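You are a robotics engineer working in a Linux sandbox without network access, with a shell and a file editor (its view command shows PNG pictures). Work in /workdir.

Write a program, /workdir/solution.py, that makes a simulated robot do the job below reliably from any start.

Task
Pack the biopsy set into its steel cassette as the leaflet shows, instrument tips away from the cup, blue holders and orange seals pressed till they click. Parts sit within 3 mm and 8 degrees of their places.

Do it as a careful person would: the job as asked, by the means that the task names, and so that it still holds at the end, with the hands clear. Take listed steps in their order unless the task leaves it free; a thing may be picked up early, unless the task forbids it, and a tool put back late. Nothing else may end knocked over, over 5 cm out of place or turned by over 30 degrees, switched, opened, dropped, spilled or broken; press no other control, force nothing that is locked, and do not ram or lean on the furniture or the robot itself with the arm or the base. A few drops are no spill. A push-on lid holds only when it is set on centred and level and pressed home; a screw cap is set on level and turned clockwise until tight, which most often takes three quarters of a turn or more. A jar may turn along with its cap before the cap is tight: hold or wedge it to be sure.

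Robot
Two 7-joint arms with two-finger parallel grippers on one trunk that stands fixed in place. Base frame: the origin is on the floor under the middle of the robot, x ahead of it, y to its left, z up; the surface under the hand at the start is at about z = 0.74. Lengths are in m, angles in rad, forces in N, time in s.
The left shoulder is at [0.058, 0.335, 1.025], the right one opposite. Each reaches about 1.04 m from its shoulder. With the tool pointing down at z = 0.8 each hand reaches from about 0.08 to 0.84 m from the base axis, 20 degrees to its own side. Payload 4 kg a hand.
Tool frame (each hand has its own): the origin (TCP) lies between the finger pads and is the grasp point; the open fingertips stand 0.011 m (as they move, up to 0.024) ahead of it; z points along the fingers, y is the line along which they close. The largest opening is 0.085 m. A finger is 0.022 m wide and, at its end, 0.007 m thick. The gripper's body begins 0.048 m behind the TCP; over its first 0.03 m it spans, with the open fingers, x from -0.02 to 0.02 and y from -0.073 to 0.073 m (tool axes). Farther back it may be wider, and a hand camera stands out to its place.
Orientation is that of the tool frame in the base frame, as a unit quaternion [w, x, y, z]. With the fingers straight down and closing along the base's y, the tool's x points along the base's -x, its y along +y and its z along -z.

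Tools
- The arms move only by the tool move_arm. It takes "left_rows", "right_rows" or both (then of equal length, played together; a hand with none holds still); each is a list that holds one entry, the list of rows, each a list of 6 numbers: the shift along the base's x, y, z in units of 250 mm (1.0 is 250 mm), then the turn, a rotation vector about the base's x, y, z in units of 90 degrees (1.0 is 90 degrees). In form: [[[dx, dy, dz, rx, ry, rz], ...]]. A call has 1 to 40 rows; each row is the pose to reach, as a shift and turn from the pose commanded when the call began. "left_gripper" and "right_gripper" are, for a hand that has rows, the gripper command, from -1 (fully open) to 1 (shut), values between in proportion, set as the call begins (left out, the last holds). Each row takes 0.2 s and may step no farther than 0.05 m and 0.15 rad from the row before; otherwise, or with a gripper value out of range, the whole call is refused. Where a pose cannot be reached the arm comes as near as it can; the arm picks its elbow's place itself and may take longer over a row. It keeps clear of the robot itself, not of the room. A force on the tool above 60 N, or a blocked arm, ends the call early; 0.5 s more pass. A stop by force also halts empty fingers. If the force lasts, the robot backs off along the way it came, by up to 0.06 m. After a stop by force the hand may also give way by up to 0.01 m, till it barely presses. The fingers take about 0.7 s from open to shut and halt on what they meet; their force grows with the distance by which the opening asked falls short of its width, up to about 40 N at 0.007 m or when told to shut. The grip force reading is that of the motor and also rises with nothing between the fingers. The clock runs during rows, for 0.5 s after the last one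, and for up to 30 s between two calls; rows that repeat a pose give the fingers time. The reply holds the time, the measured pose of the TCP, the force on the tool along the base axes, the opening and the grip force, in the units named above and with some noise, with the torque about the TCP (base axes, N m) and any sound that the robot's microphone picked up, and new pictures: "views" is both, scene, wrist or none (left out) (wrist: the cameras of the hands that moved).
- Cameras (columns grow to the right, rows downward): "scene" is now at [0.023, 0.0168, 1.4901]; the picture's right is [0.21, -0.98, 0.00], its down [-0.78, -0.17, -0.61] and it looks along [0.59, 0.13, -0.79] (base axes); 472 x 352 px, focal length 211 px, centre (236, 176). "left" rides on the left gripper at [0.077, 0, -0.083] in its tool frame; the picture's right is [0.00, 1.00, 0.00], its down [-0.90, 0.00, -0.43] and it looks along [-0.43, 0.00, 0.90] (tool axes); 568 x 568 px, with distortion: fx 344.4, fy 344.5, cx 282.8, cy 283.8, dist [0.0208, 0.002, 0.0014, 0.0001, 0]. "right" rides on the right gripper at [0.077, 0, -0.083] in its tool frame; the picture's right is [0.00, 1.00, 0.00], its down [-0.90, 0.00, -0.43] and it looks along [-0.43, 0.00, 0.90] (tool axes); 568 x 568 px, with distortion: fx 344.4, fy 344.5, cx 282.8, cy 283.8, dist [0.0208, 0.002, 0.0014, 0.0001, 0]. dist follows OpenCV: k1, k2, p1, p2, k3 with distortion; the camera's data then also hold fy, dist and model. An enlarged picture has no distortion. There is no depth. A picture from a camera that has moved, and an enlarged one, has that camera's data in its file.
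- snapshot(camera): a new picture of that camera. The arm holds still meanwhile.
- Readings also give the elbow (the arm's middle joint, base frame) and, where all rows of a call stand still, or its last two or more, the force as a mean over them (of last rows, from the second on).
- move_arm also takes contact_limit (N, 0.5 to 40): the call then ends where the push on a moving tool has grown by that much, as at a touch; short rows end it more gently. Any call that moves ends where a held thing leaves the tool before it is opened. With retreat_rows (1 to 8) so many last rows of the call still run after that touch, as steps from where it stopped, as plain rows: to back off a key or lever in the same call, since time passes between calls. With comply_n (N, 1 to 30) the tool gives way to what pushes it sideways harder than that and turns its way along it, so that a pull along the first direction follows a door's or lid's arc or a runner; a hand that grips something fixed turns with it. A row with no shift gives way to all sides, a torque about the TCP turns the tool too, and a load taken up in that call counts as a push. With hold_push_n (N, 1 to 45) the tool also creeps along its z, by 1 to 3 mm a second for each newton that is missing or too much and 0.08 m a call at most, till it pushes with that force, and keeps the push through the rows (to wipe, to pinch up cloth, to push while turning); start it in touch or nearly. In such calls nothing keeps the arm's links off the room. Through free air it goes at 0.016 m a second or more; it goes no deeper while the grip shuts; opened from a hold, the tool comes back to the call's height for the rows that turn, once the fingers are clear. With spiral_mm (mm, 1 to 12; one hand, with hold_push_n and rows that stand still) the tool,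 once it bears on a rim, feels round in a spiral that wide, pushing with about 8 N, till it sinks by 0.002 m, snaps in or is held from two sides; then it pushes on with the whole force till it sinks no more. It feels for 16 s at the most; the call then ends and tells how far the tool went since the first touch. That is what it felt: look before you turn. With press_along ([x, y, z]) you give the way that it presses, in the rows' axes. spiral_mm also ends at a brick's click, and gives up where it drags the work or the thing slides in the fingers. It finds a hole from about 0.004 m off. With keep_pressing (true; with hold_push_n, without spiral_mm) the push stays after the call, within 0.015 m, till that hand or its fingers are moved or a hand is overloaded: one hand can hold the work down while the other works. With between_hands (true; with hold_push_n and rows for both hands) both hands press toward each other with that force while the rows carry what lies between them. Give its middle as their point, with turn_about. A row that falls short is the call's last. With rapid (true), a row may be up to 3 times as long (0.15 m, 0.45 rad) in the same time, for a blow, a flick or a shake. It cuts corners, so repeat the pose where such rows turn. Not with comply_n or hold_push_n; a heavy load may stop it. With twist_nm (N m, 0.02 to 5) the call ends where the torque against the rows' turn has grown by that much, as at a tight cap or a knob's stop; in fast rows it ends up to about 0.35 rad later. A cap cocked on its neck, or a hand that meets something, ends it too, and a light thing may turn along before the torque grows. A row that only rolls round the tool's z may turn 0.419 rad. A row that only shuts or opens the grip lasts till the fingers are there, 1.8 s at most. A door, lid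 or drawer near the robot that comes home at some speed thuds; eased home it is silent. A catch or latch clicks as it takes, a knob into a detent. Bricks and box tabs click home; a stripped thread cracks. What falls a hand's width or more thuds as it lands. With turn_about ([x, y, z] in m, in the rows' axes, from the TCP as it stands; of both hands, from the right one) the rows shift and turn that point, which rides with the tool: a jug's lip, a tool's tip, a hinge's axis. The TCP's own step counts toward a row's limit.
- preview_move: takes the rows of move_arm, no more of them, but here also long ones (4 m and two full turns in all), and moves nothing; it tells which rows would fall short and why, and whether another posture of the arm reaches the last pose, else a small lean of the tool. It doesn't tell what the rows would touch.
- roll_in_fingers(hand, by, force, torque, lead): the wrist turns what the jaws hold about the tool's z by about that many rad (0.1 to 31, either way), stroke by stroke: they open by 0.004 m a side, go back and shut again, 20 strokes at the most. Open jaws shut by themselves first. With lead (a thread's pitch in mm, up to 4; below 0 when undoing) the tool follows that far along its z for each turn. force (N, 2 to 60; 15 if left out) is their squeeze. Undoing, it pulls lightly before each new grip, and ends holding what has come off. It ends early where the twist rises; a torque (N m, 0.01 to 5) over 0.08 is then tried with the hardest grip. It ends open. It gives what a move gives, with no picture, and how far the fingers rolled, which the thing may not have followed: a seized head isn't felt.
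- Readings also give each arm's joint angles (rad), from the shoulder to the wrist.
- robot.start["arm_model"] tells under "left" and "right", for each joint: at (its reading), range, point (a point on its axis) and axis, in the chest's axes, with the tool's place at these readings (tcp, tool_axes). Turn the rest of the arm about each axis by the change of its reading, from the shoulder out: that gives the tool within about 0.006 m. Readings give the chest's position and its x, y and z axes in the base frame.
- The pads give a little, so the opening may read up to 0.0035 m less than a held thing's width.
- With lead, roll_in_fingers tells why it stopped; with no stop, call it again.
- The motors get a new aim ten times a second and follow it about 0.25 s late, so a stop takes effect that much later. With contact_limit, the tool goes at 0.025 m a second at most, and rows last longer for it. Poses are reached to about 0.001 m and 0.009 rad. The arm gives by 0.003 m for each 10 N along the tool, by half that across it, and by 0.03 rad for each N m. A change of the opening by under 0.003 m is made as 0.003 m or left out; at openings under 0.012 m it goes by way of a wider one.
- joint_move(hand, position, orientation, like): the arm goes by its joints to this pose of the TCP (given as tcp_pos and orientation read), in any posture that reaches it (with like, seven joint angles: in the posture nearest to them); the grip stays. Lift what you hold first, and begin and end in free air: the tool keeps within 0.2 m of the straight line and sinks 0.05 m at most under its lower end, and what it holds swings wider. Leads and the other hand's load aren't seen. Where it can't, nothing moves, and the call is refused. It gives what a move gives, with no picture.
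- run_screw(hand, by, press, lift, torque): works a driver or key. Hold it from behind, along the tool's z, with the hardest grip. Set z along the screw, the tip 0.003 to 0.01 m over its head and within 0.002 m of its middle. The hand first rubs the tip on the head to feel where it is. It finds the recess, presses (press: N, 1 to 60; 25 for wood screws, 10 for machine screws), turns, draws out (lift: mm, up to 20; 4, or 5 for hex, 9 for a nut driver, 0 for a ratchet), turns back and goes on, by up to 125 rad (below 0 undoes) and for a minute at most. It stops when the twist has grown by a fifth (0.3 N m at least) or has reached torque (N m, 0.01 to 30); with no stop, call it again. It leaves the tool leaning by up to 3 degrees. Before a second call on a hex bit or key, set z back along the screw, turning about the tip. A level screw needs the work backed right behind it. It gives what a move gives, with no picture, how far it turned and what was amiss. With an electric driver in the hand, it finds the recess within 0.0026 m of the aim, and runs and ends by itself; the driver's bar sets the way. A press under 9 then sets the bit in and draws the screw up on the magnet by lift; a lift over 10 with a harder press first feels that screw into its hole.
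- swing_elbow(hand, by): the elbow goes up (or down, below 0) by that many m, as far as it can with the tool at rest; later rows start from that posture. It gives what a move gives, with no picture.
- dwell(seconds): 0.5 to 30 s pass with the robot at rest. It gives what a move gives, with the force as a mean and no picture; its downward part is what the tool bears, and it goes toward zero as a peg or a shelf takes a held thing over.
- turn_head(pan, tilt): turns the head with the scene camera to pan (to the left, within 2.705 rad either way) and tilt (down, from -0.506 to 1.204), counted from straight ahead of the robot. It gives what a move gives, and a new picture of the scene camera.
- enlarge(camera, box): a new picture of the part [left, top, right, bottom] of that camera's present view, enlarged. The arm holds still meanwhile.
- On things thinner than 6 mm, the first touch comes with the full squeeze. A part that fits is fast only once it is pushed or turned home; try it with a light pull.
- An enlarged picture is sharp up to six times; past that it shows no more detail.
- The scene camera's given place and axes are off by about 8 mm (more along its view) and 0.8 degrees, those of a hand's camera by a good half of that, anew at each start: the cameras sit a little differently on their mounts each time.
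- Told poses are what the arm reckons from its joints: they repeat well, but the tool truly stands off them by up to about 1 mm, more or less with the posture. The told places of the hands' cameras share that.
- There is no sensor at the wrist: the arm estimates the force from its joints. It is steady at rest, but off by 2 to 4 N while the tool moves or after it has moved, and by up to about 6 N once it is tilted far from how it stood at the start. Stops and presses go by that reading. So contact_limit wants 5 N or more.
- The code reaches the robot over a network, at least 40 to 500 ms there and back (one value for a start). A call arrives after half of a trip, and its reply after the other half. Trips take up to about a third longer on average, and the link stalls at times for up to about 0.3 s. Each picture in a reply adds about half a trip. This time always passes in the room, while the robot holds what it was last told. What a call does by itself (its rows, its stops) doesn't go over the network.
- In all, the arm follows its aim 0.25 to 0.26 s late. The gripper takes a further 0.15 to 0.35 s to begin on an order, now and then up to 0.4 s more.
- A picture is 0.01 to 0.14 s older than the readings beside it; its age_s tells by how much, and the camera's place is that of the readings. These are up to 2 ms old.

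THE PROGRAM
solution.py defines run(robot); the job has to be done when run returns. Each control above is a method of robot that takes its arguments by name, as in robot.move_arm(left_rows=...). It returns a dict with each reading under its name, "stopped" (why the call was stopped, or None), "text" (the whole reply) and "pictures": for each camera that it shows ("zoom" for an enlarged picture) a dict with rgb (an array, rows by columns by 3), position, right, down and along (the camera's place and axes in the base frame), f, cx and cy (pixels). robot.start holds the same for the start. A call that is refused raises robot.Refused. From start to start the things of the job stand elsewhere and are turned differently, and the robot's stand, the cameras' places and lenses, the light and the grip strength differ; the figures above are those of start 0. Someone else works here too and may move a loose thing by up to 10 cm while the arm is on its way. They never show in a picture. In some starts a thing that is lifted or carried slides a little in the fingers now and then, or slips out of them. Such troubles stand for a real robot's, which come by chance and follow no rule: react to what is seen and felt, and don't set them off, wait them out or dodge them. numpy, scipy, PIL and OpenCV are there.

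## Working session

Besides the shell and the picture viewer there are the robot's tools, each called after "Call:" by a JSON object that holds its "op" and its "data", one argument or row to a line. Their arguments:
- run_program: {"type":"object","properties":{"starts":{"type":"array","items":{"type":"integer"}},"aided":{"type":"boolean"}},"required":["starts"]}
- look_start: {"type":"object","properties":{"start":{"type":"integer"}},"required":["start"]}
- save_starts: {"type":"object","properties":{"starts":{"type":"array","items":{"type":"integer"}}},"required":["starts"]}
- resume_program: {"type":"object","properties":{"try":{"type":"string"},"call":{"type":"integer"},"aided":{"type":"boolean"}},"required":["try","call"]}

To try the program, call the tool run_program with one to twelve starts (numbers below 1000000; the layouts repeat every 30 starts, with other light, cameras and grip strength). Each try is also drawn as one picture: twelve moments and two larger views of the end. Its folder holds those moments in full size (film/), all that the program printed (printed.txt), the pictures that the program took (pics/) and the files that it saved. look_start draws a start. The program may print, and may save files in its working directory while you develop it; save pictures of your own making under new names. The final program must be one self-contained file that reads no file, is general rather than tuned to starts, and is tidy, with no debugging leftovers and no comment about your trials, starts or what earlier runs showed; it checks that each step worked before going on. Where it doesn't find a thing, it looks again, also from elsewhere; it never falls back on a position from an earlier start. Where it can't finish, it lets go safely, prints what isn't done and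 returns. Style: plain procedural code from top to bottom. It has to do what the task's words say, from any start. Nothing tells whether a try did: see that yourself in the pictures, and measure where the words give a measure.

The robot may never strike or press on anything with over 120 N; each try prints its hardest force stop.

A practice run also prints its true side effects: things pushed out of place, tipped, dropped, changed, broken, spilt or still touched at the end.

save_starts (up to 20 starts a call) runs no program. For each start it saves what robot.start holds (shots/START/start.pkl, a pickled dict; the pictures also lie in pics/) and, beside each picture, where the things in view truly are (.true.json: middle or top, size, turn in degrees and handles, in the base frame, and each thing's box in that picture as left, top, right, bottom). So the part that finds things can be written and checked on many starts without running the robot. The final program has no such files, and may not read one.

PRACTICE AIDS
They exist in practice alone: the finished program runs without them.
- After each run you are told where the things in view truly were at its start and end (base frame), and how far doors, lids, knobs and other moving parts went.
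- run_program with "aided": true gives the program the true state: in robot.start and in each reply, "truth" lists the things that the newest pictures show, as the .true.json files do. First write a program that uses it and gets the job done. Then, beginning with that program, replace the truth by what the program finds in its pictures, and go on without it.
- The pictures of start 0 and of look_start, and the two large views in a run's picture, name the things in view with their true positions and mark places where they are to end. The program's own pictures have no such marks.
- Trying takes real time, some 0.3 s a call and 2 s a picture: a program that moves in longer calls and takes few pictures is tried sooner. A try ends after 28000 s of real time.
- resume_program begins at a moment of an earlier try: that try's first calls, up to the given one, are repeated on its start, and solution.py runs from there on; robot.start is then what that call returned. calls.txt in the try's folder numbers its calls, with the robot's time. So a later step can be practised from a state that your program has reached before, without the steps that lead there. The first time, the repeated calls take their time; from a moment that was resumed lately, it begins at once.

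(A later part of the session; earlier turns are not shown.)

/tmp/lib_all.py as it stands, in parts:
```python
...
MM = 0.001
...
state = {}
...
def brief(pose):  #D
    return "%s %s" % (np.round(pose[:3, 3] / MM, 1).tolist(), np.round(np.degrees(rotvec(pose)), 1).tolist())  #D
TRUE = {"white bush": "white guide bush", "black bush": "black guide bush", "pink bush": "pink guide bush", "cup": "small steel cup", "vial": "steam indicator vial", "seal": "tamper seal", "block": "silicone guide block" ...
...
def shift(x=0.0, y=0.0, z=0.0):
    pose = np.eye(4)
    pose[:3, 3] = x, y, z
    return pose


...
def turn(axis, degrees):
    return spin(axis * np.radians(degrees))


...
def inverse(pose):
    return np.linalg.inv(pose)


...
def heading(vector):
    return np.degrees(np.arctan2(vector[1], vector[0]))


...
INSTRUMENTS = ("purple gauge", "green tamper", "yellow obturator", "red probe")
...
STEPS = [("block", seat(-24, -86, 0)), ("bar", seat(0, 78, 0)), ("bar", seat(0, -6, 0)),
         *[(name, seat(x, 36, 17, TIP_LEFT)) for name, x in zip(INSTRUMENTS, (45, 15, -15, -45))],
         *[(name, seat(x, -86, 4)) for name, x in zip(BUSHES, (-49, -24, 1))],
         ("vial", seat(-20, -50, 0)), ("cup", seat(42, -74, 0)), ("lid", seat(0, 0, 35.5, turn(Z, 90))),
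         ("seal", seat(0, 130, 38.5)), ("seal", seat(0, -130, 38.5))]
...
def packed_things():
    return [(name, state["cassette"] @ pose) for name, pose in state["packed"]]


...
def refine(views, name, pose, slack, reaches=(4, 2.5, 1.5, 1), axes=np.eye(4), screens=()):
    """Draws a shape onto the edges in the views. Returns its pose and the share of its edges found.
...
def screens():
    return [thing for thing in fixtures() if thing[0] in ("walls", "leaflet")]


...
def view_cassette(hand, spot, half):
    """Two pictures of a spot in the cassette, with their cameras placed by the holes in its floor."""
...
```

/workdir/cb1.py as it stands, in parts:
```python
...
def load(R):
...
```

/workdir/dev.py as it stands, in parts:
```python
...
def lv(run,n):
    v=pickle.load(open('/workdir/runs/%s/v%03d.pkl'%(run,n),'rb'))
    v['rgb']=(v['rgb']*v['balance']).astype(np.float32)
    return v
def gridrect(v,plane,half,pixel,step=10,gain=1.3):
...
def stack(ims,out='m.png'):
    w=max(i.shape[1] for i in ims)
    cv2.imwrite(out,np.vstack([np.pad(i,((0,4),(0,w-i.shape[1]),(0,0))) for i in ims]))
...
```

View /workdir/m.png

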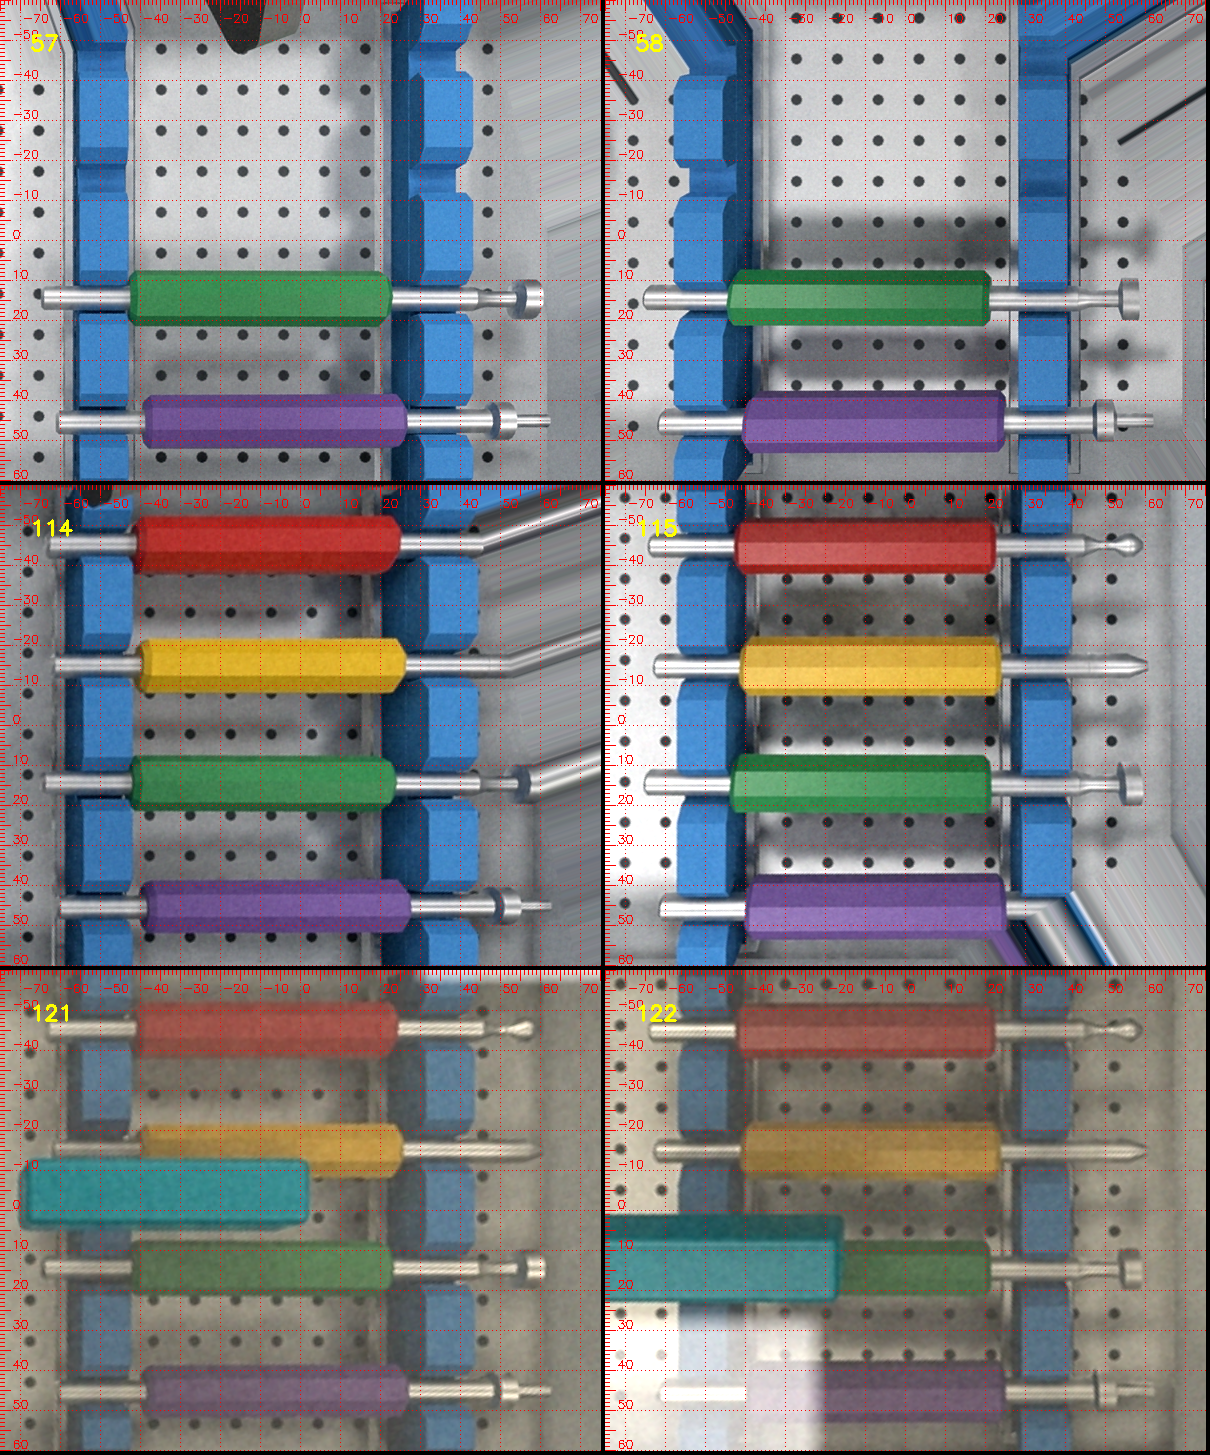

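```bash
cd /workdir && cat > gr2.py <<'E'
from dev import *
# rectify on the plane through the instrument as estimated: gr2.py run name n...
R=sys.argv[1]; name=sys.argv[2]; ims=[]
for n in map(int,sys.argv[3:]):
    v=lv(R,n); state.update(v['state'])
    if state['held']:
        pose=v['tool']@list(state['held'].values())[0]['pose']
    else:
        pose=[p for p in state['loose'] if p['name']==name][0]['pose']
    yaw=heading(pose[:3,2])
    pl=shift(*pose[:3,3])@turn(Z,yaw)@turn(X,180)
    print(n,brief(pose), [round(float(refine([v],name,pose@shift(z=d*MM),[0.1]*6,(1,))[1]),2) for d in range(-6,7)])
    im=gridrect(v,pl,(0.075,0.025),0.125*MM,step=10); cv2.putText(im,str(n),(30,50),0,0.7,(0,255,255),2); ims.append(im)
stack(ims)
E
python3 gr2.py 028_start133 "green tamper" 52 53 54 55
```

```text
52 [560.7, 120.5, 764.4] [-0.5, 89.9, -0.5] [0.45, 0.46, 0.52, 0.5, 0.49, 0.53, 0.65, 0.49, 0.48, 0.47, 0.47, 0.43, 0.42]
53 [560.7, 120.5, 764.4] [-0.5, 89.9, -0.5] [0.32, 0.34, 0.38, 0.34, 0.36, 0.41, 0.52, 0.39, 0.36, 0.35, 0.36, 0.35, 0.33]
54 [560.5, 120.4, 764.8] [-1.1, 90.0, -1.2] [0.26, 0.26, 0.24, 0.29, 0.36, 0.25, 0.24, 0.25, 0.29, 0.25, 0.23, 0.25, 0.22]
55 [729.4, -14.3, 790.5] [-61.7, -80.3, -80.3] [0.36, 0.44, 0.56, 0.41, 0.38, 0.37, 0.44, 0.37, 0.35, 0.38, 0.34, 0.38, 0.35]
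```

View /workdir/m.png

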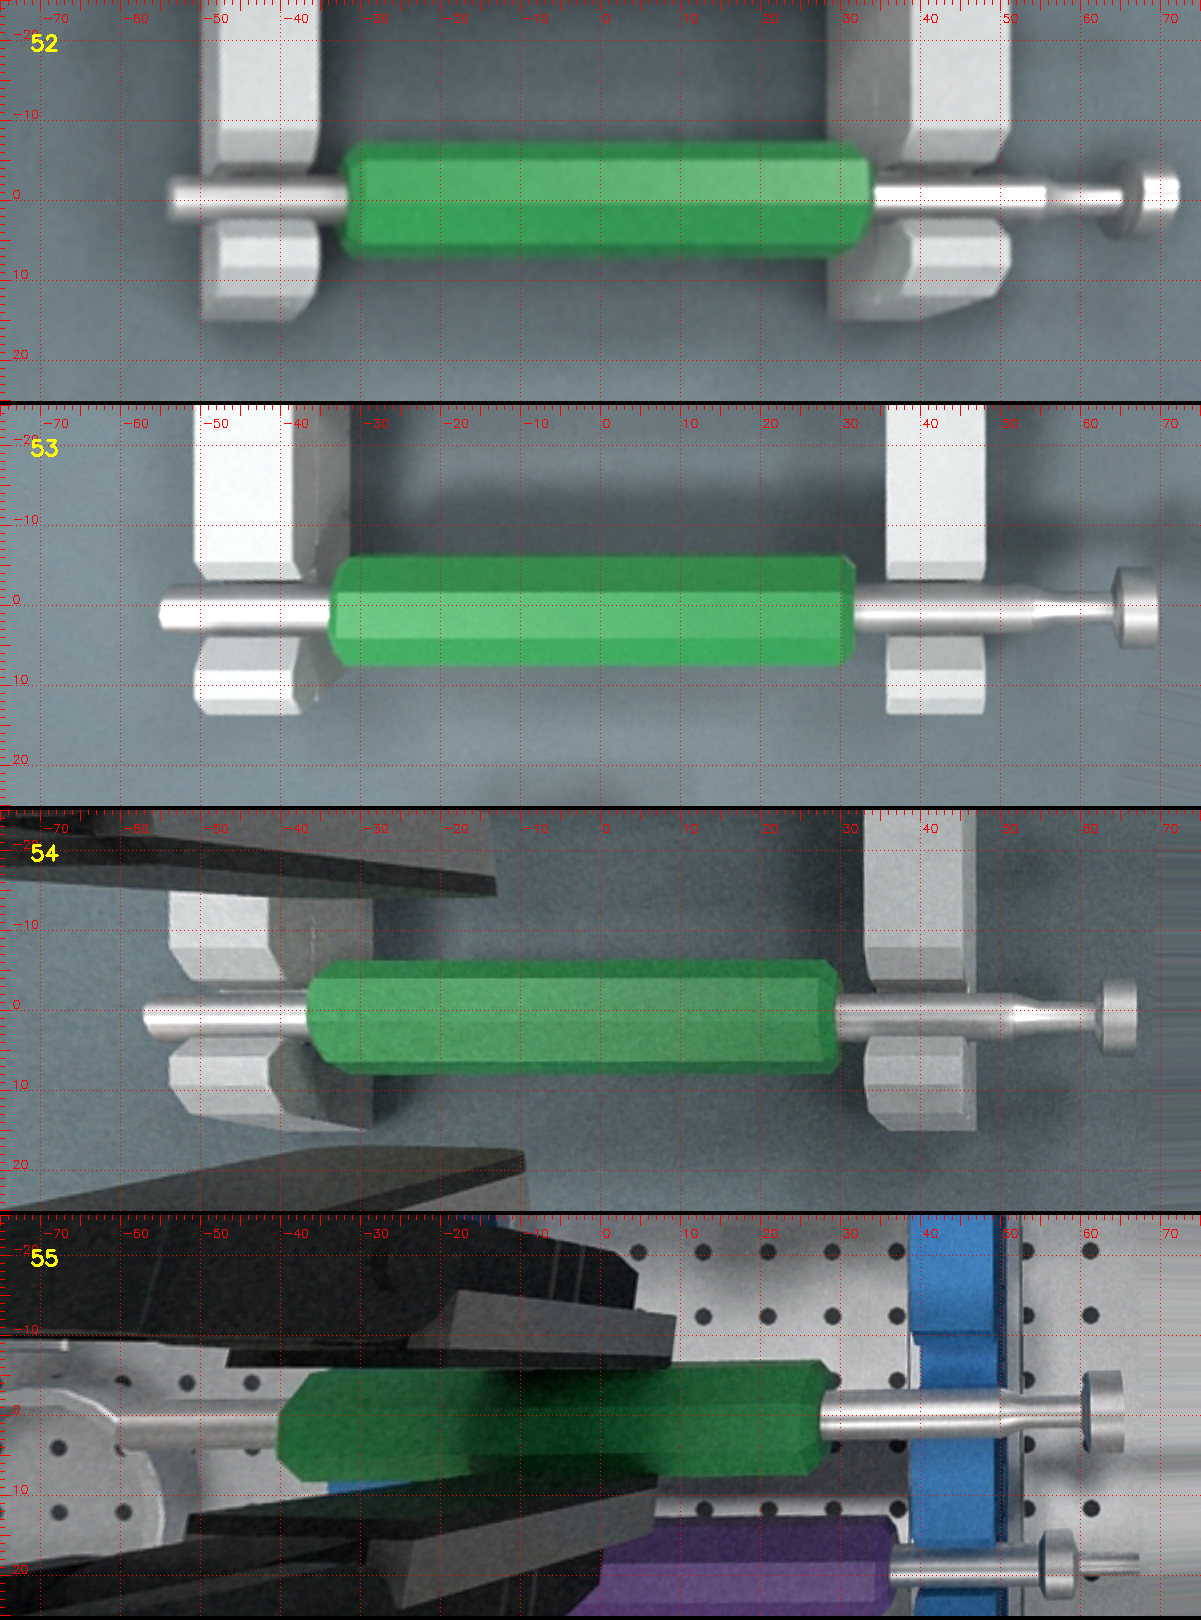

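```bash
cd /workdir && ls runs | tr '\n' ' ' | cut -c1-1500; nproc; cat > ax1.py <<'E'
from dev import *
import re, os
from multiprocessing import Pool
import dev
dev.note=lambda *a: None
def cases(R):
    L=open('runs/%s/log.txt'%R).read().splitlines(); last=[]; out=[]; cur={}
    for l in L:
        m=re.search(r'photo (\d+)',l)
        if m: last.append(int(m.group(1)))
        for name in INSTRUMENTS:
            if 'last look '+name in l: cur={'R':R,'name':name,'ll':last[-1]}
            if 'in hand '+name in l: cur['ih']=last[-1]
            if 'CHECK '+name in l and cur.get('name')==name and 'ih' in cur:
                cur['ck']=last[-2:]; out.append(cur); cur={}
    return out
def multi(views,name,pose,slack,slides,**o):
    return [(d,)+refine(views,name,pose@shift(z=d*MM),slack,**o) for d in slides]
def work(c):
    R,name=c['R'],c['name']
    v=lv(R,c['ih']); state.update(v['state']); held=list(state['held'].values())[0]
    p0=v['tool']@held['pose']
    ih=[(d,(inverse(p0)@p)[2,3]/MM,(p-p0)[2,3]/MM,q) for d,p,q in multi([v],name,p0,(1,0.5,2,0.7,3,0.7),(0,-2,2,-4,4),axes=v['tool'])]
    vs=[lv(R,n) for n in c['ck']]; state.update(vs[1]['state'])
    dev.look_twice=lambda *a: vs
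    vs=view_cassette('left',None,0.1)
    goal=state['cassette']@dict(STEPS)[name]
    covers=screens()+[t for t in packed_things() if t[0]!=name]
    ck=[(d,(inverse(goal)@p)[2,3]/MM,q) for d,p,q in multi(vs,name,goal,[3]*6,(0,-3,3),screens=covers)]
    tr=None
    for t in state.get('truth') or []:
        if t['name']==TRUE[name]: tr=t['centre'][1]
    bars=[t['centre'][1] for t in state.get('truth') or [] if t['name']==TRUE['bar']]
    tr=(tr-np.mean(bars)-0.0075)/MM if tr is not None and len(bars)==2 else np.nan
    return c,ih,ck,tr
if __name__=='__main__':
    cs=[c for r in sys.argv[1:] for c in cases(os.path.basename(r))]
    with Pool(os.cpu_count()) as P: res=P.map(work,cs)
    pickle.dump(res,open('/tmp/ax1.pkl','wb'))
E
export OMP_NUM_THREADS=1 OPENBLAS_NUM_THREADS=1; time python3 ax1.py runs/025_start* runs/026_start* runs/028_start*
python3 - <<'E'
import pickle,numpy as np
res=pickle.load(open('/tmp/ax1.pkl','rb'))
print(len(res))
for c,ih,ck,tr in res:
    b=max(ck,key=lambda x:x[2]); bi=max(ih,key=lambda x:x[3])
    if abs(b[1])>1.1 or abs(bi[1]-ih[0][1])>0.8:
        print(c['R'],c['name'][:6],'ck old %.1f new %.1f tr %.1f'%(ck[0][1],b[1],tr),'| ih',' '.join('%d:%.1f,%.1f,%.2f'%x for x in ih))
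E
```

```text
002_start0 003_start0 004_start0 004_start1 004_start2 004_start3 005_start0 006_start6 007_start6 008_start6 009_start6 010_start0 011_start1 011_start2 011_start6 011_start7 011_start9 012_start1 013_start1 014_start1 014_start6 015_start0 015_start2 015_start3 016_start0 017_start2 017_start4 017_start5 018_start7 018_start8 018_start9 019_start30 019_start31 019_start39 019_start7 020_start32 020_start33 020_start34 020_start35 020_start36 020_start37 020_start38 020_start60 020_start61 020_start62 020_start63 020_start64 021_start65 021_start66 021_start67 021_start68 021_start69 021_start90 021_start91 021_start93 022_start10 022_start11 022_start12 022_start13 022_start14 022_start15 022_start16 022_start17 022_start18 022_start19 022_start36 022_start63 023_start11 023_start40 023_start41 023_start42 023_start43 023_start44 023_start45 023_start46 023_start47 023_start48 023_start49 023_start63 024_start11 024_start40 024_start41 024_start43 024_start45 024_start49 024_start63 024_start70 024_start71 024_start72 024_start73 024_start74 025_start11 025_start75 025_start76 025_start77 025_start78 025_start79 025_start92 025_start94 026_start100 026_start101 026_start102 026_start105 026_start106 026_start107 026_start108 026_start95 026_start96 026_start97 026_start98 026_start99 027_start103 027_start104 027_start109 027_start120 027_start121 027_start122 027_start123 027_start124 028_start125 028_start126 028_start127 028_start128 028_start129 028_start130 028_start13
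2
128
025_start11 green  ck old 1.1 new 1.1 tr 1.5 | ih 0:-0.2,-1.0,0.55 -2:-1.6,0.4,0.50 2:1.2,-1.8,0.50 -4:-4.3,-0.8,0.40 4:4.0,-0.8,0.42
025_start11 red pr ck old -1.4 new -1.5 tr -1.5 | ih 0:-0.5,0.3,0.53 -2:-2.3,-1.4,0.67 2:1.7,0.1,0.41 -4:-3.2,-2.5,0.71 4:4.2,0.1,0.37
025_start75 green  ck old 0.4 new 0.4 tr 0.5 | ih 0:-0.1,-0.8,0.66 -2:-1.3,0.6,0.62 2:0.7,-2.0,0.70 -4:-4.2,-0.7,0.44 4:3.8,-0.6,0.49
025_start75 red pr ck old 0.7 new 0.7 tr 0.5 | ih 0:0.3,-0.3,0.67 -2:-1.3,-1.7,0.67 2:1.3,0.5,0.62 -4:-4.0,-0.9,0.56 4:4.0,-0.5,0.53
025_start76 red pr ck old 0.6 new 3.7 tr 4.5 | ih 0:0.2,-0.5,0.48 -2:-1.5,-0.8,0.46 2:2.1,-0.7,0.47 -4:-4.3,0.2,0.43 4:3.7,-0.2,0.49
025_start77 green  ck old 1.3 new 1.3 tr 1.5 | ih 0:0.5,-0.9,0.55 -2:-1.3,-0.2,0.40 2:1.3,-0.3,0.48 -4:-3.8,0.0,0.36 4:4.5,-1.4,0.51
025_start77 yellow ck old -1.2 new -1.2 tr -1.5 | ih 0:0.4,-1.2,0.65 -2:-1.7,-0.2,0.58 2:1.2,-2.0,0.65 -4:-4.2,-1.3,0.55 4:3.8,-0.9,0.47
025_start77 red pr ck old -0.3 new 3.9 tr 4.5 | ih 0:-0.3,-0.6,0.44 -2:-1.9,0.1,0.44 2:2.2,-0.3,0.45 -4:-4.0,-0.6,0.41 4:4.0,-1.0,0.42
025_start78 yellow ck old 0.1 new 0.1 tr -0.5 | ih 0:0.2,-0.2,0.67 -2:-1.8,-1.4,0.67 2:1.0,1.1,0.64 -4:-4.1,-0.3,0.55 4:4.5,-1.2,0.57
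025_start79 purple ck old 1.5 new 1.5 tr 1.5 | ih 0:0.3,1.3,0.56 -2:-2.1,-0.7,0.55 2:1.7,-0.1,0.63 -4:-3.7,-0.2,0.54 4:3.4,0.4,0.46
025_start79 yellow ck old 1.1 new 1.2 tr 1.5 | ih 0:-0.0,-0.4,0.69 -2:-1.1,-2.0,0.63 2:1.6,0.7,0.64 -4:-4.0,-0.5,0.57 4:3.3,-0.6,0.57
025_start92 yellow ck old -0.4 new -0.4 tr -0.5 | ih 0:0.5,-0.5,0.59 -2:-1.4,0.8,0.48 2:2.0,-1.7,0.57 -4:-4.0,-1.8,0.47 4:3.6,-2.8,0.60
025_start94 purple ck old -1.2 new -1.3 tr -1.5 | ih 0:-0.1,-0.6,0.65 -2:-0.8,-1.9,0.66 2:0.9,0.8,0.57 -4:-4.1,-1.4,0.50 4:4.0,-0.7,0.45
026_start100 yellow ck old -1.0 new -1.0 tr -0.5 | ih 0:0.1,-0.5,0.65 -2:-1.1,-1.9,0.69 2:1.3,0.7,0.60 -4:-4.1,-0.6,0.53 4:3.0,-0.6,0.56
026_start102 yellow ck old 1.2 new 1.3 tr 1.5 | ih 0:-0.1,-1.5,0.72 -2:-1.9,-1.1,0.59 2:1.6,-0.7,0.68 -4:-4.1,-1.0,0.56 4:3.4,0.5,0.62
026_start102 red pr ck old 0.3 new 0.3 tr 0.5 | ih 0:-0.1,-0.5,0.68 -2:-1.3,-2.4,0.68 2:1.8,0.7,0.57 -4:-3.8,-0.5,0.55 4:4.1,-1.5,0.50
026_start105 red pr ck old 1.6 new 1.6 tr 1.5 | ih 0:0.9,-1.5,0.63 -2:-1.7,-0.8,0.52 2:1.6,-1.0,0.60 -4:-3.7,-0.3,0.47 4:3.7,0.5,0.56
026_start106 red pr ck old 1.3 new 1.4 tr 1.5 | ih 0:-0.1,-0.9,0.64 -2:-1.3,-2.2,0.60 2:1.7,0.2,0.55 -4:-3.9,-0.7,0.47 4:4.0,-0.3,0.47
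026_start95 yellow ck old -0.3 new -0.3 tr 0.5 | ih 0:-0.1,-0.3,0.65 -2:-1.1,-1.3,0.68 2:1.4,0.7,0.60 -4:-4.2,-0.0,0.52 4:4.3,-1.4,0.50
026_start96 yellow ck old 1.3 new 1.3 tr 1.5 | ih 0:-0.3,0.3,0.77 -2:-1.0,-0.4,0.76 2:1.4,0.9,0.70 -4:-3.7,-0.5,0.66 4:3.7,0.0,0.66
026_start97 yellow ck old -2.3 new -2.4 tr -2.5 | ih 0:-0.1,-1.0,0.61 -2:-1.3,-1.9,0.66 2:1.4,-0.0,0.56 -4:-3.8,-1.1,0.50 4:4.1,-1.2,0.48
026_start97 red pr ck old -1.7 new -1.7 tr -1.5 | ih 0:-0.2,-1.3,0.58 -2:-2.0,-0.9,0.46 2:1.6,0.0,0.48 -4:-3.8,-1.6,0.44 4:4.4,-0.8,0.39
026_start99 purple ck old 1.4 new 1.4 tr 1.5 | ih 0:0.2,-0.2,0.65 -2:-0.7,-1.8,0.59 2:0.3,0.2,0.66 -4:-4.0,-0.4,0.46 4:4.5,-0.7,0.48
028_start125 red pr ck old 0.6 new 0.6 tr nan | ih 0:0.3,-0.4,0.71 -2:-1.5,-1.6,0.72 2:1.6,0.4,0.68 -4:-3.6,-0.2,0.56 4:3.7,0.0,0.58
028_start127 red pr ck old -0.0 new -0.0 tr nan | ih 0:0.1,1.0,0.69 -2:-1.7,-0.3,0.70 2:2.4,0.2,0.62 -4:-4.2,-0.1,0.62 4:4.0,0.3,0.60
028_start128 green  ck old 1.7 new 1.7 tr nan | ih 0:0.2,-0.2,0.79 -2:-0.8,-1.1,0.63 2:1.4,1.1,0.64 -4:-3.8,-0.0,0.53 4:4.1,-0.2,0.64
028_start128 red pr ck old -0.8 new -0.8 tr nan | ih 0:-0.0,0.1,0.70 -2:-1.0,-1.4,0.73 2:1.8,-0.5,0.64 -4:-4.0,-0.4,0.63 4:3.4,-0.5,0.64
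028_start130 red pr ck old -0.3 new -0.3 tr nan | ih 0:0.4,-0.4,0.65 -2:-1.5,-2.2,0.67 2:2.2,1.0,0.61 -4:-4.2,0.1,0.53 4:4.2,-0.9,0.50
028_start133 green  ck old 0.7 new -3.4 tr nan | ih 0:0.2,-0.1,0.55 -2:-3.9,-0.2,0.72 2:1.0,0.6,0.47 -4:-3.9,-0.2,0.72 4:3.5,0.4,0.47
028_start133 yellow ck old -0.9 new -1.0 tr nan | ih 0:-0.3,-0.1,0.73 -2:-1.4,-1.1,0.76 2:1.4,0.1,0.65 -4:-3.7,-1.0,0.65 4:3.8,-0.5,0.64
028_start133 red pr ck old -2.1 new -2.2 tr nan | ih 0:-0.3,-0.4,0.66 -2:-2.4,-0.1,0.70 2:1.6,-0.7,0.62 -4:-3.5,-0.8,0.74 4:4.0,-1.0,0.61
028_start134 yellow ck old 1.1 new 1.1 tr nan | ih 0:-0.0,-1.3,0.73 -2:-1.7,-0.3,0.58 2:1.8,-0.2,0.67 -4:-4.0,-0.9,0.48 4:3.8,-0.8,0.54
028_start134 red pr ck old -1.1 new -1.1 tr nan | ih 0:-0.4,1.1,0.61 -2:-2.3,-0.3,0.65 2:1.9,-0.4,0.52 -4:-3.7,-2.2,0.66 4:4.2,-0.7,0.48
028_start136 red pr ck old 1.4 new 1.4 tr nan | ih 0:0.1,-1.0,0.63 -2:-2.0,-0.4,0.53 2:1.8,0.2,0.57 -4:-3.8,-0.4,0.53 4:3.2,1.3,0.53
real	0m14.675s
user	0m27.142s
sys	0m0.350s
```

```bash
cd /workdir && for r in 025_start76 025_start77; do awk '/STEP red/,/STEP white/' runs/$r/log.txt | grep -E "photo|examine|settled|last look|in hand|CHECK|plan|hop|INSERTED" | cut -c1-200; grep "CHECK red" runs/$r/log.txt | tail -1; done
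```

```text
 793.4   149     photo 87 left
 796.8   149     photo 88 left
 796.8   150 examine red probe 0.64/0 0.64/1 [510.4, 254.5, 765.6] [-0.7, 89.7, -0.8] TRUE est-true [-0.1, -0.5, 0.6] yaw 180.0 tilt 15 (est 89.7)
 796.8   150 settled [510.4, 254.5, 765.4] [-0.7, 90.0, -0.8] TRUE est-true [-0.1, -0.5, 0.4] yaw 180.0 tilt 15 (est 90.0)
 796.8   153 plan red probe 0.84 44 | take right g17 0.1 [507, 250, 785, 14, -8, -1] | seat right g17 0.8 [620, 83, 790, 6, -6, 90]
 812.1   153     photo 89 right
 812.1   153 last look red probe 0.74 0.52 [-0.7, 0.4, -0.0] [-0.0, -0.0, -0.0] TRUE est-true [-0.8, -0.1, 0.3] yaw 180.0 tilt 15 (est 90.0)
 828.6   153     photo 90 right
 828.6   153 in hand red probe 0.50 [-0.2, 0.2, 0.4] [0.0, -0.2, -0.2] TRUE est-true [-0.1, -0.5, 11.5] yaw -90.0 tilt 23 (est 90.2)
 830.3   153     photo 91 right
 838.5   153     hop 0 [-0.0, 0.2, 10.6] [0.2, 0.3, -0.4]
 841.8   153     hop 1 [-0.3, -0.0, 10.6] [0.3, 0.2, 0.1]
 845.1   153     hop 2 [0.2, 0.2, 10.6] [0.3, 0.2, 0.1]
 848.4   153     hop 3 [-0.1, 0.4, 10.6] [0.4, 0.1, 0.1]
 851.7   153     hop 4 [0.1, -0.6, 10.6] [0.4, 0.0, -0.3]
 855.0   153     hop 5 [0.7, 1.2, 10.4] [0.5, -0.1, -0.2]
 858.3   153     hop 6 [-0.4, -0.5, 10.6] [0.4, -0.0, 0.1]
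 861.6   153     hop 7 [1.0, -0.7, 10.6] [0.4, 0.1, 0.1]
 864.9   153     hop 8 [-0.2, 1.0, 10.3] [0.4, -0.0, 0.1]
 868.2   153     hop 9 [-0.6, -0.0, 10.6] [0.4, -0.0, 0.1]
 871.5   153     hop 10 [0.5, 0.3, 10.5] [0.5, 0.3, -0.2]
 874.8   153     hop 11 [-0.3, 0.5, 10.6] [0.5, 0.1, -0.2]
 878.0   154     hop 12 [0.5, -1.3, 10.6] [0.5, 0.3, -0.3]
 881.3   154     hop 13 [-0.2, 1.3, 10.6] [0.5, 0.1, 0.1]
 884.6   154     hop 14 [-0.8, -0.7, 10.3] [0.5, -0.1, 0.2]
 887.9   154     hop 15 [0.7, -0.3, 10.4] [0.4, 0.3, 0.2]
 891.2   154     hop 16 [-0.2, 1.5, 10.6] [0.4, -0.1, -0.2]
 894.4   154     hop 17 [-0.0, -1.7, 10.5] [0.5, 0.1, -0.2]
 897.7   154     hop 18 [0.6, 1.0, 10.4] [0.5, 0.1, -0.2]
 901.0   154     hop 19 [-0.4, -0.7, 10.3] [0.4, 0.0, -0.2]
 904.3   154     hop 20 [0.7, -0.9, 10.5] [0.4, 0.1, 0.1]
 907.6   154     hop 21 [-0.3, 2.7, 10.3] [0.5, 0.1, 0.1]
 909.3   155 plan red probe 1.20 5 | seat right g17 1.2 [620, 83, 781, 7, -7, 90]
 914.5   155     photo 92 right
 914.5   155 in hand red probe 0.49 [0.1, 0.1, 0.1] [0.0, -0.7, -0.1] TRUE est-true [0.3, -1.1, 10.3] yaw -90.0 tilt 22 (est 90.9)
 916.3   155     photo 93 right
 919.7   156     hop 0 [0.4, -0.1, 10.3] [-0.1, -0.1, -0.2]
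 923.0   156     hop 1 [0.3, 0.2, 10.3] [-0.1, -0.1, -0.2]
 926.3   156     hop 2 [0.7, -0.1, 10.3] [-0.0, -0.2, 0.3]
 929.6   156     hop 3 [-0.3, 1.2, 10.4] [-0.0, -0.2, 0.3]
 932.9   156     hop 4 [0.2, -0.7, 10.2] [-0.2, -0.2, -0.1]
 936.2   156     hop 5 [0.8, 0.3, 10.1] [-0.0, -0.2, -0.1]
 939.5   156     hop 6 [-0.3, -0.4, 10.0] [-0.1, -0.3, 0.1]
 942.8   156     hop 7 [-0.0, -0.1, 10.0] [-0.0, -0.2, -0.1]
 946.0   156     hop 8 [-0.2, 1.6, 10.1] [-0.0, -0.4, 0.1]
 949.3   156     hop 9 [-0.0, -2.2, 10.1] [-0.0, -0.4, -0.1]
 952.6   156     hop 10 [0.8, 0.5, 10.0] [-0.0, -0.2, -0.1]
 955.9   156     hop 11 [-0.9, 0.4, 10.3] [-0.0, -0.4, -0.1]
 959.2   156     hop 12 [-0.1, -0.7, 10.1] [-0.0, -0.2, 0.1]
 962.5   156     hop 13 [-0.0, 1.1, 10.1] [-0.1, -0.2, 0.1]
 965.8   156     hop 14 [-0.4, -0.5, 10.2] [-0.2, -0.2, -0.1]
 969.1   156     hop 15 [0.4, -0.2, 10.2] [-0.0, -0.1, 0.1]
 972.4   156     hop 16 [-0.2, 1.3, 10.1] [-0.0, -0.2, -0.1]
 975.7   156     hop 17 [0.2, -1.8, 10.0] [-0.0, -0.2, -0.1]
 979.0   156     hop 18 [0.8, 1.6, 10.1] [-0.0, -0.2, 0.0]
 982.2   156     hop 19 [-0.5, -0.7, 10.1] [-0.1, -0.3, -0.1]
 985.5   156     hop 20 [0.7, -0.7, 10.0] [-0.0, -0.2, 0.0]
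 988.8   156     hop 21 [-0.3, 2.1, 10.1] [-0.0, -0.2, -0.1]
 990.5   157 plan red probe 1.15 4 | seat right g17 1.2 [620, 84, 781, 7, -7, 90]
 995.8   157     photo 94 right
 995.8   157 in hand red probe 0.48 [0.3, -0.2, 0.5] [0.0, -0.9, 0.0] TRUE est-true [0.0, -0.5, 9.8] yaw -90.0 tilt 23 (est 91.1)
 997.5   157     photo 95 right
1005.0   157     hop 0 [0.2, 0.3, 9.5] [-0.2, -0.3, -0.1]
1008.4   157     hop 1 [-0.1, 0.4, 9.5] [-0.1, -0.0, -0.1]
1011.6   157     hop 2 [0.3, -0.1, 9.5] [-0.1, -0.0, -0.1]
1015.0   157     hop 3 [-0.2, 0.8, 9.5] [-0.0, -0.1, -0.1]
1018.2   157     hop 4 [0.2, -0.9, 9.3] [-0.1, -0.0, -0.1]
1021.5   157     hop 5 [0.4, 0.6, 9.5] [-0.1, -0.0, -0.1]
1024.8   157     hop 6 [-0.5, -0.7, 9.4] [-0.0, -0.3, -0.1]
1028.1   157     hop 7 [0.6, -0.0, 9.3] [-0.0, -0.2, 0.4]
1031.4   158     hop 8 [-0.2, 2.0, 9.3] [0.1, -0.2, 0.4]
1034.7   158     hop 9 [-0.2, -1.4, 9.2] [0.1, -0.0, -0.0]
1038.0   158     hop 10 [0.6, 0.7, 9.6] [0.2, -0.1, 0.1]
1041.3   158     hop 11 [-0.6, 0.3, 9.2] [0.1, -0.2, 0.0]
1044.8   158     hop 12 [-0.1, -1.2, 9.1] [0.2, -0.1, -0.1]
1048.0   158     hop 13 [0.4, 0.8, 9.1] [0.2, 0.0, -0.0]
1051.3   158     hop 14 [-0.8, -1.1, 9.2] [0.2, -0.2, 0.0]
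1054.6   158     hop 15 [0.4, 0.8, 9.0] [0.2, 0.1, 0.2]
1057.9   158     hop 16 [-0.2, 1.2, 9.1] [0.2, -0.2, -0.0]
1061.2   158     hop 17 [-0.2, -2.1, 9.3] [0.1, -0.0, -0.1]
1064.6   158     hop 18 [0.9, 1.6, 9.2] [0.2, -0.1, 0.2]
1067.9   158     hop 19 [-0.7, -0.2, 9.1] [0.2, -0.2, 0.0]
1071.2   158     hop 20 [0.6, -1.6, 9.0] [0.2, 0.0, 0.1]
1074.5   158     hop 21 [-0.1, 2.2, 9.2] [0.2, -0.1, -0.4]
1573.4   198 CHECK red probe 0.53 [0.4, 0.6, -0.2] [-0.1, 0.8, -0.1] TRUE est-true [0.4, -3.2, 0.8] yaw -91.0 tilt 15 (est 90.1)
 941.3   120     photo 85 left
 944.9   120     photo 86 left
 944.9   121 examine red probe 0.69/0 0.69/1 [462.0, 203.7, 764.1] [-3.0, 89.7, -3.3] TRUE est-true [0.5, -0.3, -0.8] yaw 180.0 tilt 15 (est 89.7)
 944.9   121 settled [461.8, 203.4, 765.4] [-3.1, 90.0, -3.2] TRUE est-true [0.3, -0.6, 0.4] yaw 180.0 tilt 15 (est 90.0)
 944.9   123 plan red probe 0.84 54 | take right g17 0.1 [459, 200, 786, 11, -8, -1] | seat right g17 0.8 [572, 33, 790, 6, -6, 90]
 959.7   123     photo 87 right
 959.7   124 last look red probe 0.77 0.43 [-0.4, 0.3, -0.0] [0.0, -0.0, -0.1] TRUE est-true [-0.1, -0.2, 0.4] yaw 180.0 tilt 15 (est 90.0)
 977.6   124     photo 88 right
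 977.6   124 in hand red probe 0.45 [0.1, -0.0, 0.4] [-0.0, -1.1, 0.0] TRUE est-true [0.3, -2.4, 10.1] yaw -89.0 tilt 17 (est 91.0)
 979.3   124     photo 89 right
 984.1   124     hop 0 [0.2, 0.3, 9.5] [-0.1, -0.3, 0.2]
 987.5   124     hop 1 [0.2, -0.4, 9.3] [-0.0, -0.2, 0.1]
 990.8   124     hop 2 [0.3, 0.8, 9.5] [-0.0, -0.2, 0.1]
 994.1   124     hop 3 [-0.1, 0.5, 9.5] [-0.0, -0.2, 0.2]
 997.4   124     hop 4 [-0.3, -0.8, 9.3] [-0.0, -0.2, 0.2]
1000.7   124     hop 5 [0.5, 0.6, 9.3] [0.0, -0.2, -0.3]
1004.0   124     hop 6 [-0.6, -0.4, 9.2] [0.0, -0.2, -0.2]
1007.3   124     hop 7 [0.7, -0.5, 9.1] [0.0, -0.2, -0.3]
1010.6   124     hop 8 [-0.2, 1.1, 9.2] [0.0, -0.3, 0.1]
1013.9   124     hop 9 [-0.4, -1.1, 9.1] [0.0, -0.3, 0.2]
1017.2   124     hop 10 [0.3, 0.7, 9.2] [0.0, -0.1, -0.0]
1020.5   124     hop 11 [-0.6, 0.3, 9.1] [0.1, -0.2, 0.1]
1023.8   124     hop 12 [0.7, -1.6, 9.2] [0.0, -0.1, -0.0]
1027.1   124     hop 13 [0.0, 2.0, 9.0] [0.0, -0.1, 0.1]
1030.4   124     hop 14 [-0.8, -0.8, 9.2] [0.0, -0.3, -0.0]
1033.7   124     hop 15 [0.4, -0.3, 9.1] [-0.0, -0.0, -0.1]
1037.1   124     hop 16 [-0.3, 1.0, 8.7] [-0.0, -0.2, -0.0]
1040.4   124     hop 17 [-0.5, -1.4, 9.2] [0.0, -0.1, -0.0]
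1043.7   124     hop 18 [0.5, 0.7, 9.0] [-0.0, -0.2, -0.1]
1047.0   124     hop 19 [-0.8, -0.0, 8.9] [0.1, -0.3, -0.0]
1050.4   124     hop 20 [0.5, -0.5, 9.0] [-0.0, -0.0, -0.0]
1053.7   124     hop 21 [0.2, 1.7, 9.0] [-0.0, -0.2, -0.0]
1055.3   125 plan red probe 1.28 5 | seat right g17 1.3 [572, 34, 782, 7, -7, 90]
1060.9   125     photo 90 right
1060.9   125 in hand red probe 0.43 [0.1, 0.0, 0.1] [-0.0, -0.6, 0.1] TRUE est-true [-0.1, -1.4, 10.2] yaw -89.0 tilt 21 (est 90.8)
1062.6   125     photo 91 right
1070.0   125     hop 0 [0.2, -0.7, 9.0] [-0.1, -0.5, 0.1]
1073.3   125     hop 1 [-0.7, 0.2, 9.0] [0.0, -0.4, 0.1]
1076.6   125     hop 2 [0.6, 0.1, 9.1] [0.0, -0.4, -0.1]
1080.0   125     hop 3 [-0.2, 0.8, 8.8] [0.0, -0.4, 0.1]
1083.3   125     hop 4 [0.4, -0.6, 8.9] [0.1, -0.4, 0.1]
1086.6   125     hop 5 [0.6, 0.7, 9.0] [0.1, -0.4, -0.1]
1090.0   125     hop 6 [-0.7, -0.7, 8.9] [-0.1, -0.4, 0.1]
1093.2   125     hop 7 [0.5, 0.1, 8.7] [0.0, -0.4, -0.1]
1096.5   125     hop 8 [-0.1, 1.0, 8.8] [0.1, -0.4, 0.1]
1099.8   125     hop 9 [-0.5, -0.8, 8.6] [0.1, -0.4, 0.1]
1103.2   126     hop 10 [0.6, 1.0, 8.8] [-0.1, -0.3, -0.1]
1106.5   126     hop 11 [-0.6, -0.3, 8.7] [0.0, -0.5, 0.1]
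1109.8   126     hop 12 [0.6, -1.6, 8.7] [0.1, -0.4, -0.1]
1113.1   126     hop 13 [0.6, 1.6, 8.8] [-0.1, -0.4, -0.1]
1116.4   126     hop 14 [-0.6, -0.8, 8.5] [0.0, -0.5, 0.1]
1119.7   126     hop 15 [0.7, 0.2, 8.8] [0.0, -0.2, -0.1]
1123.0   126     hop 16 [-0.7, 0.4, 8.7] [0.0, -0.5, 0.1]
1126.5   126     hop 17 [0.1, -1.4, 8.7] [0.1, -0.4, 0.1]
1129.8   126     hop 18 [0.5, 1.8, 8.7] [0.0, -0.4, -0.1]
1133.1   126     hop 19 [-1.2, -0.0, 8.8] [0.1, -0.6, 0.1]
1136.4   126     hop 20 [0.1, -0.6, 8.8] [0.1, -0.3, 0.1]
1139.7   126     hop 21 [0.3, 0.8, 8.8] [0.0, -0.4, 0.1]
1141.4   127 plan red probe 1.28 5 | seat right g17 1.3 [572, 34, 781, 8, -8, 90]
1147.1   127     photo 92 right
1147.1   127 in hand red probe 0.44 [-0.5, 0.0, 0.5] [0.0, 0.5, -0.0] TRUE est-true [-0.4, -2.3, 9.3] yaw -90.0 tilt 22 (est 89.5)
1148.9   127     photo 93 right
1155.2   127     hop 0 [0.8, 0.4, 8.0] [0.3, -0.2, 0.0]
1158.5   128     hop 1 [-0.2, 0.3, 8.0] [0.3, -0.2, 0.0]
1161.8   128     hop 2 [0.2, 0.2, 8.0] [0.1, -0.3, -0.1]
1165.1   128     hop 3 [-0.1, 0.3, 8.0] [0.1, -0.3, -0.1]
1168.4   128     hop 4 [0.2, -0.8, 8.1] [0.1, -0.3, -0.1]
1171.7   128     hop 5 [0.5, 0.8, 8.0] [0.2, -0.3, -0.2]
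1175.0   128     hop 6 [-0.6, -0.6, 8.2] [-0.0, -0.2, -0.2]
1178.5   128     hop 7 [0.1, -0.2, 8.0] [0.1, -0.3, 0.4]
1181.8   128     hop 8 [-0.1, 0.9, 7.9] [0.1, -0.3, -0.1]
1185.1   128     hop 9 [-0.3, -1.4, 7.9] [0.1, -0.3, -0.1]
1188.4   128     hop 10 [0.7, 0.9, 8.0] [-0.0, -0.2, -0.1]
1191.7   128     hop 11 [-0.4, 0.1, 8.1] [0.1, -0.3, -0.1]
1195.0   128     hop 12 [0.6, -1.3, 7.9] [0.1, -0.3, -0.1]
1198.3   128     hop 13 [-0.4, 1.4, 7.7] [0.1, -0.3, 0.4]
1201.6   128     hop 14 [-0.7, -1.2, 7.9] [-0.0, -0.4, 0.2]
1204.9   128     hop 15 [0.5, 0.4, 7.1] [-0.1, -0.1, 0.2]
1208.3   128     hop 16 [-0.6, 0.6, 7.2] [-0.1, -0.3, 0.2]
1211.6   128     hop 17 [-0.2, -1.8, 7.3] [-0.1, -0.3, -0.3]
1214.8   128     hop 18 [0.7, 2.0, 7.2] [-0.0, -0.2, 0.0]
1218.1   128     hop 19 [-0.6, -0.3, 7.1] [0.1, -0.3, -0.2]
1221.4   128     hop 20 [0.8, -1.2, 7.2] [0.1, -0.1, -0.1]
1224.8   128     hop 21 [0.2, 1.4, 7.0] [0.1, -0.1, 0.3]
1778.7   158 CHECK red probe 0.67 [0.5, -0.1, -0.1] [0.2, 0.9, 0.2] TRUE est-true [-0.5, -4.7, 0.5] yaw -90.0 tilt 15 (est 89.8)
```

```bash
cd /workdir && cat > ax2.py <<'E'
from ax1 import *
def work2(c):
    R,name=c['R'],c['name']
    v=lv(R,c['ll']); state.update(v['state'])
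    p0=[p for p in state['loose'] if p['name']==name][0]['pose']
    return [(d,(inverse(p0)@p)[2,3]/MM,q) for d,p,q in multi([v],name,p0,(1.5,1.5,0.3,0.3,0.3,1.5),(0,-2,2,-4,4),screens=screens())]
res=pickle.load(open('/tmp/ax1.pkl','rb'))
e=[]
for c,ih,ck,tr in res:
    ll=work2(c); b=max(ck,key=lambda x:x[2]); bl=max(ll,key=lambda x:x[2])
    e.append((b[1],bl[1]-ll[0][1],ih[0][1],ih[0][2],ll[0][1]))
    if abs(bl[1]-ll[0][1])>0.3 or abs(b[1]-ck[0][1])>0.3:
        print(c['R'],c['name'][:6],'ck',' '.join('%d:%.1f,%.2f'%x for x in ck),'| ll',' '.join('%d:%.1f,%.2f'%x for x in ll))
e=np.array(e); ok=np.abs(e[:,0])<3.6
print(e[ok].mean(0),e[ok].std(0)); print(np.corrcoef(e[ok].T)); print((e[ok,0]-e[ok,1]).std(), (e[ok,0]-e[ok,1]+e[ok,2]).std())
# margin of the best check fit over a different local optimum
m=[]
for c,ih,ck,tr in res:
    b=max(ck,key=lambda x:x[2]); o=[x[2] for x in ck if abs(x[1]-b[1])>1.2]
    if o: m.append(b[2]-max(o))
print(np.sort(m)[:12])
E
python3 ax2.py
```

```text
025_start11 purple ck 0:0.5,0.82 -3:-3.8,0.66 3:3.0,0.66 | ll 0:-1.9,0.67 -2:-2.5,0.70 2:1.6,0.55 -4:-2.6,0.69 4:3.3,0.47
025_start11 yellow ck 0:0.2,0.78 -3:-3.0,0.68 3:1.3,0.72 | ll 0:-0.4,0.38 -2:-1.5,0.44 2:1.8,0.34 -4:-4.0,0.37 4:4.1,0.31
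025_start11 red pr ck 0:-1.4,0.64 -3:-1.5,0.65 3:2.8,0.54 | ll 0:-0.5,0.61 -2:-2.9,0.69 2:1.4,0.59 -4:-3.0,0.68 4:3.5,0.58
025_start76 red pr ck 0:0.6,0.53 -3:-3.9,0.50 3:3.7,0.62 | ll 0:-0.7,0.74 -2:-0.9,0.74 2:1.5,0.67 -4:-3.0,0.67 4:3.6,0.65
025_start77 yellow ck 0:-1.2,0.76 -3:-1.3,0.75 3:1.9,0.64 | ll 0:-0.1,0.56 -2:-1.7,0.57 2:1.3,0.53 -4:-3.6,0.53 4:4.1,0.49
025_start77 red pr ck 0:-0.3,0.65 -3:-3.9,0.61 3:3.9,0.74 | ll 0:-0.4,0.77 -2:-0.4,0.76 2:1.7,0.67 -4:-4.3,0.63 4:3.5,0.65
025_start79 purple ck 0:1.5,0.73 -3:-2.7,0.54 3:1.6,0.73 | ll 0:0.2,0.34 -2:-1.4,0.33 2:1.5,0.41 -4:-4.0,0.28 4:2.2,0.34
025_start79 yellow ck 0:1.1,0.84 -3:-3.4,0.68 3:1.2,0.84 | ll 0:1.9,0.86 -2:-1.7,0.72 2:2.3,0.87 -4:-3.5,0.68 4:2.4,0.87
026_start105 yellow ck 0:0.2,0.84 -3:-2.0,0.72 3:1.3,0.78 | ll 0:1.4,0.74 -2:-1.5,0.66 2:2.7,0.80 -4:-4.0,0.64 4:2.8,0.80
026_start105 red pr ck 0:1.6,0.66 -3:-1.9,0.55 3:1.7,0.66 | ll 0:1.1,0.63 -2:-1.8,0.58 2:2.5,0.69 -4:-4.6,0.55 4:2.7,0.69
026_start106 purple ck 0:-0.3,0.76 -3:-2.7,0.60 3:3.5,0.57 | ll 0:0.8,0.49 -2:-1.4,0.39 2:1.1,0.49 -4:-3.2,0.38 4:4.6,0.38
026_start99 yellow ck 0:0.3,0.72 -3:-2.9,0.65 3:0.7,0.73 | ll 0:1.1,0.86 -2:-1.7,0.75 2:1.2,0.86 -4:-3.7,0.70 4:3.9,0.76
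028_start125 purple ck 0:-0.0,0.78 -3:-2.4,0.62 3:3.1,0.60 | ll 0:-0.1,0.43 -2:-1.2,0.45 2:0.3,0.42 -4:-4.3,0.42 4:4.1,0.38
028_start125 green  ck 0:1.0,0.77 -3:-3.1,0.53 3:1.0,0.77 | ll 0:0.1,0.36 -2:-0.9,0.37 2:0.2,0.36 -4:-3.9,0.37 4:4.0,0.35
028_start133 purple ck 0:0.4,0.85 -3:-3.8,0.69 3:3.2,0.67 | ll 0:-1.5,0.56 -2:-2.0,0.59 2:2.1,0.48 -4:-2.0,0.59 4:2.9,0.47
028_start133 green  ck 0:0.7,0.58 -3:-3.4,0.75 3:0.9,0.60 | ll 0:0.8,0.42 -2:-2.2,0.55 2:1.9,0.48 -4:-2.2,0.55 4:3.3,0.40
028_start133 red pr ck 0:-2.1,0.69 -3:-2.2,0.70 3:2.1,0.57 | ll 0:0.5,0.69 -2:-1.9,0.76 2:0.7,0.69 -4:-3.6,0.69 4:3.5,0.65
028_start134 purple ck 0:0.3,0.82 -3:-3.2,0.66 3:2.8,0.67 | ll 0:-1.3,0.76 -2:-1.9,0.78 2:2.1,0.64 -4:-2.0,0.76 4:2.9,0.60
028_start134 red pr ck 0:-1.1,0.70 -3:-1.4,0.69 3:2.6,0.58 | ll 0:0.4,0.66 -2:-1.7,0.74 2:0.5,0.67 -4:-3.9,0.64 4:3.7,0.64
[ 0.05 -0.08 -0.07 -0.51  0.17] [0.77 0.55 0.32 0.6  0.7 ]
[[ 1.    0.5   0.2  -0.08  0.03]
 [ 0.5   1.    0.22 -0.1   0.18]
 [ 0.2   0.22  1.   -0.07  0.37]
 [-0.08 -0.1  -0.07  1.   -0.01]
 [ 0.03  0.18  0.37 -0.01  1.  ]]
0.6892228659936377 0.7720962578546969
[0.05 0.05 0.05 0.06 0.06 0.06 0.06 0.06 0.06 0.07 0.07 0.07]
```

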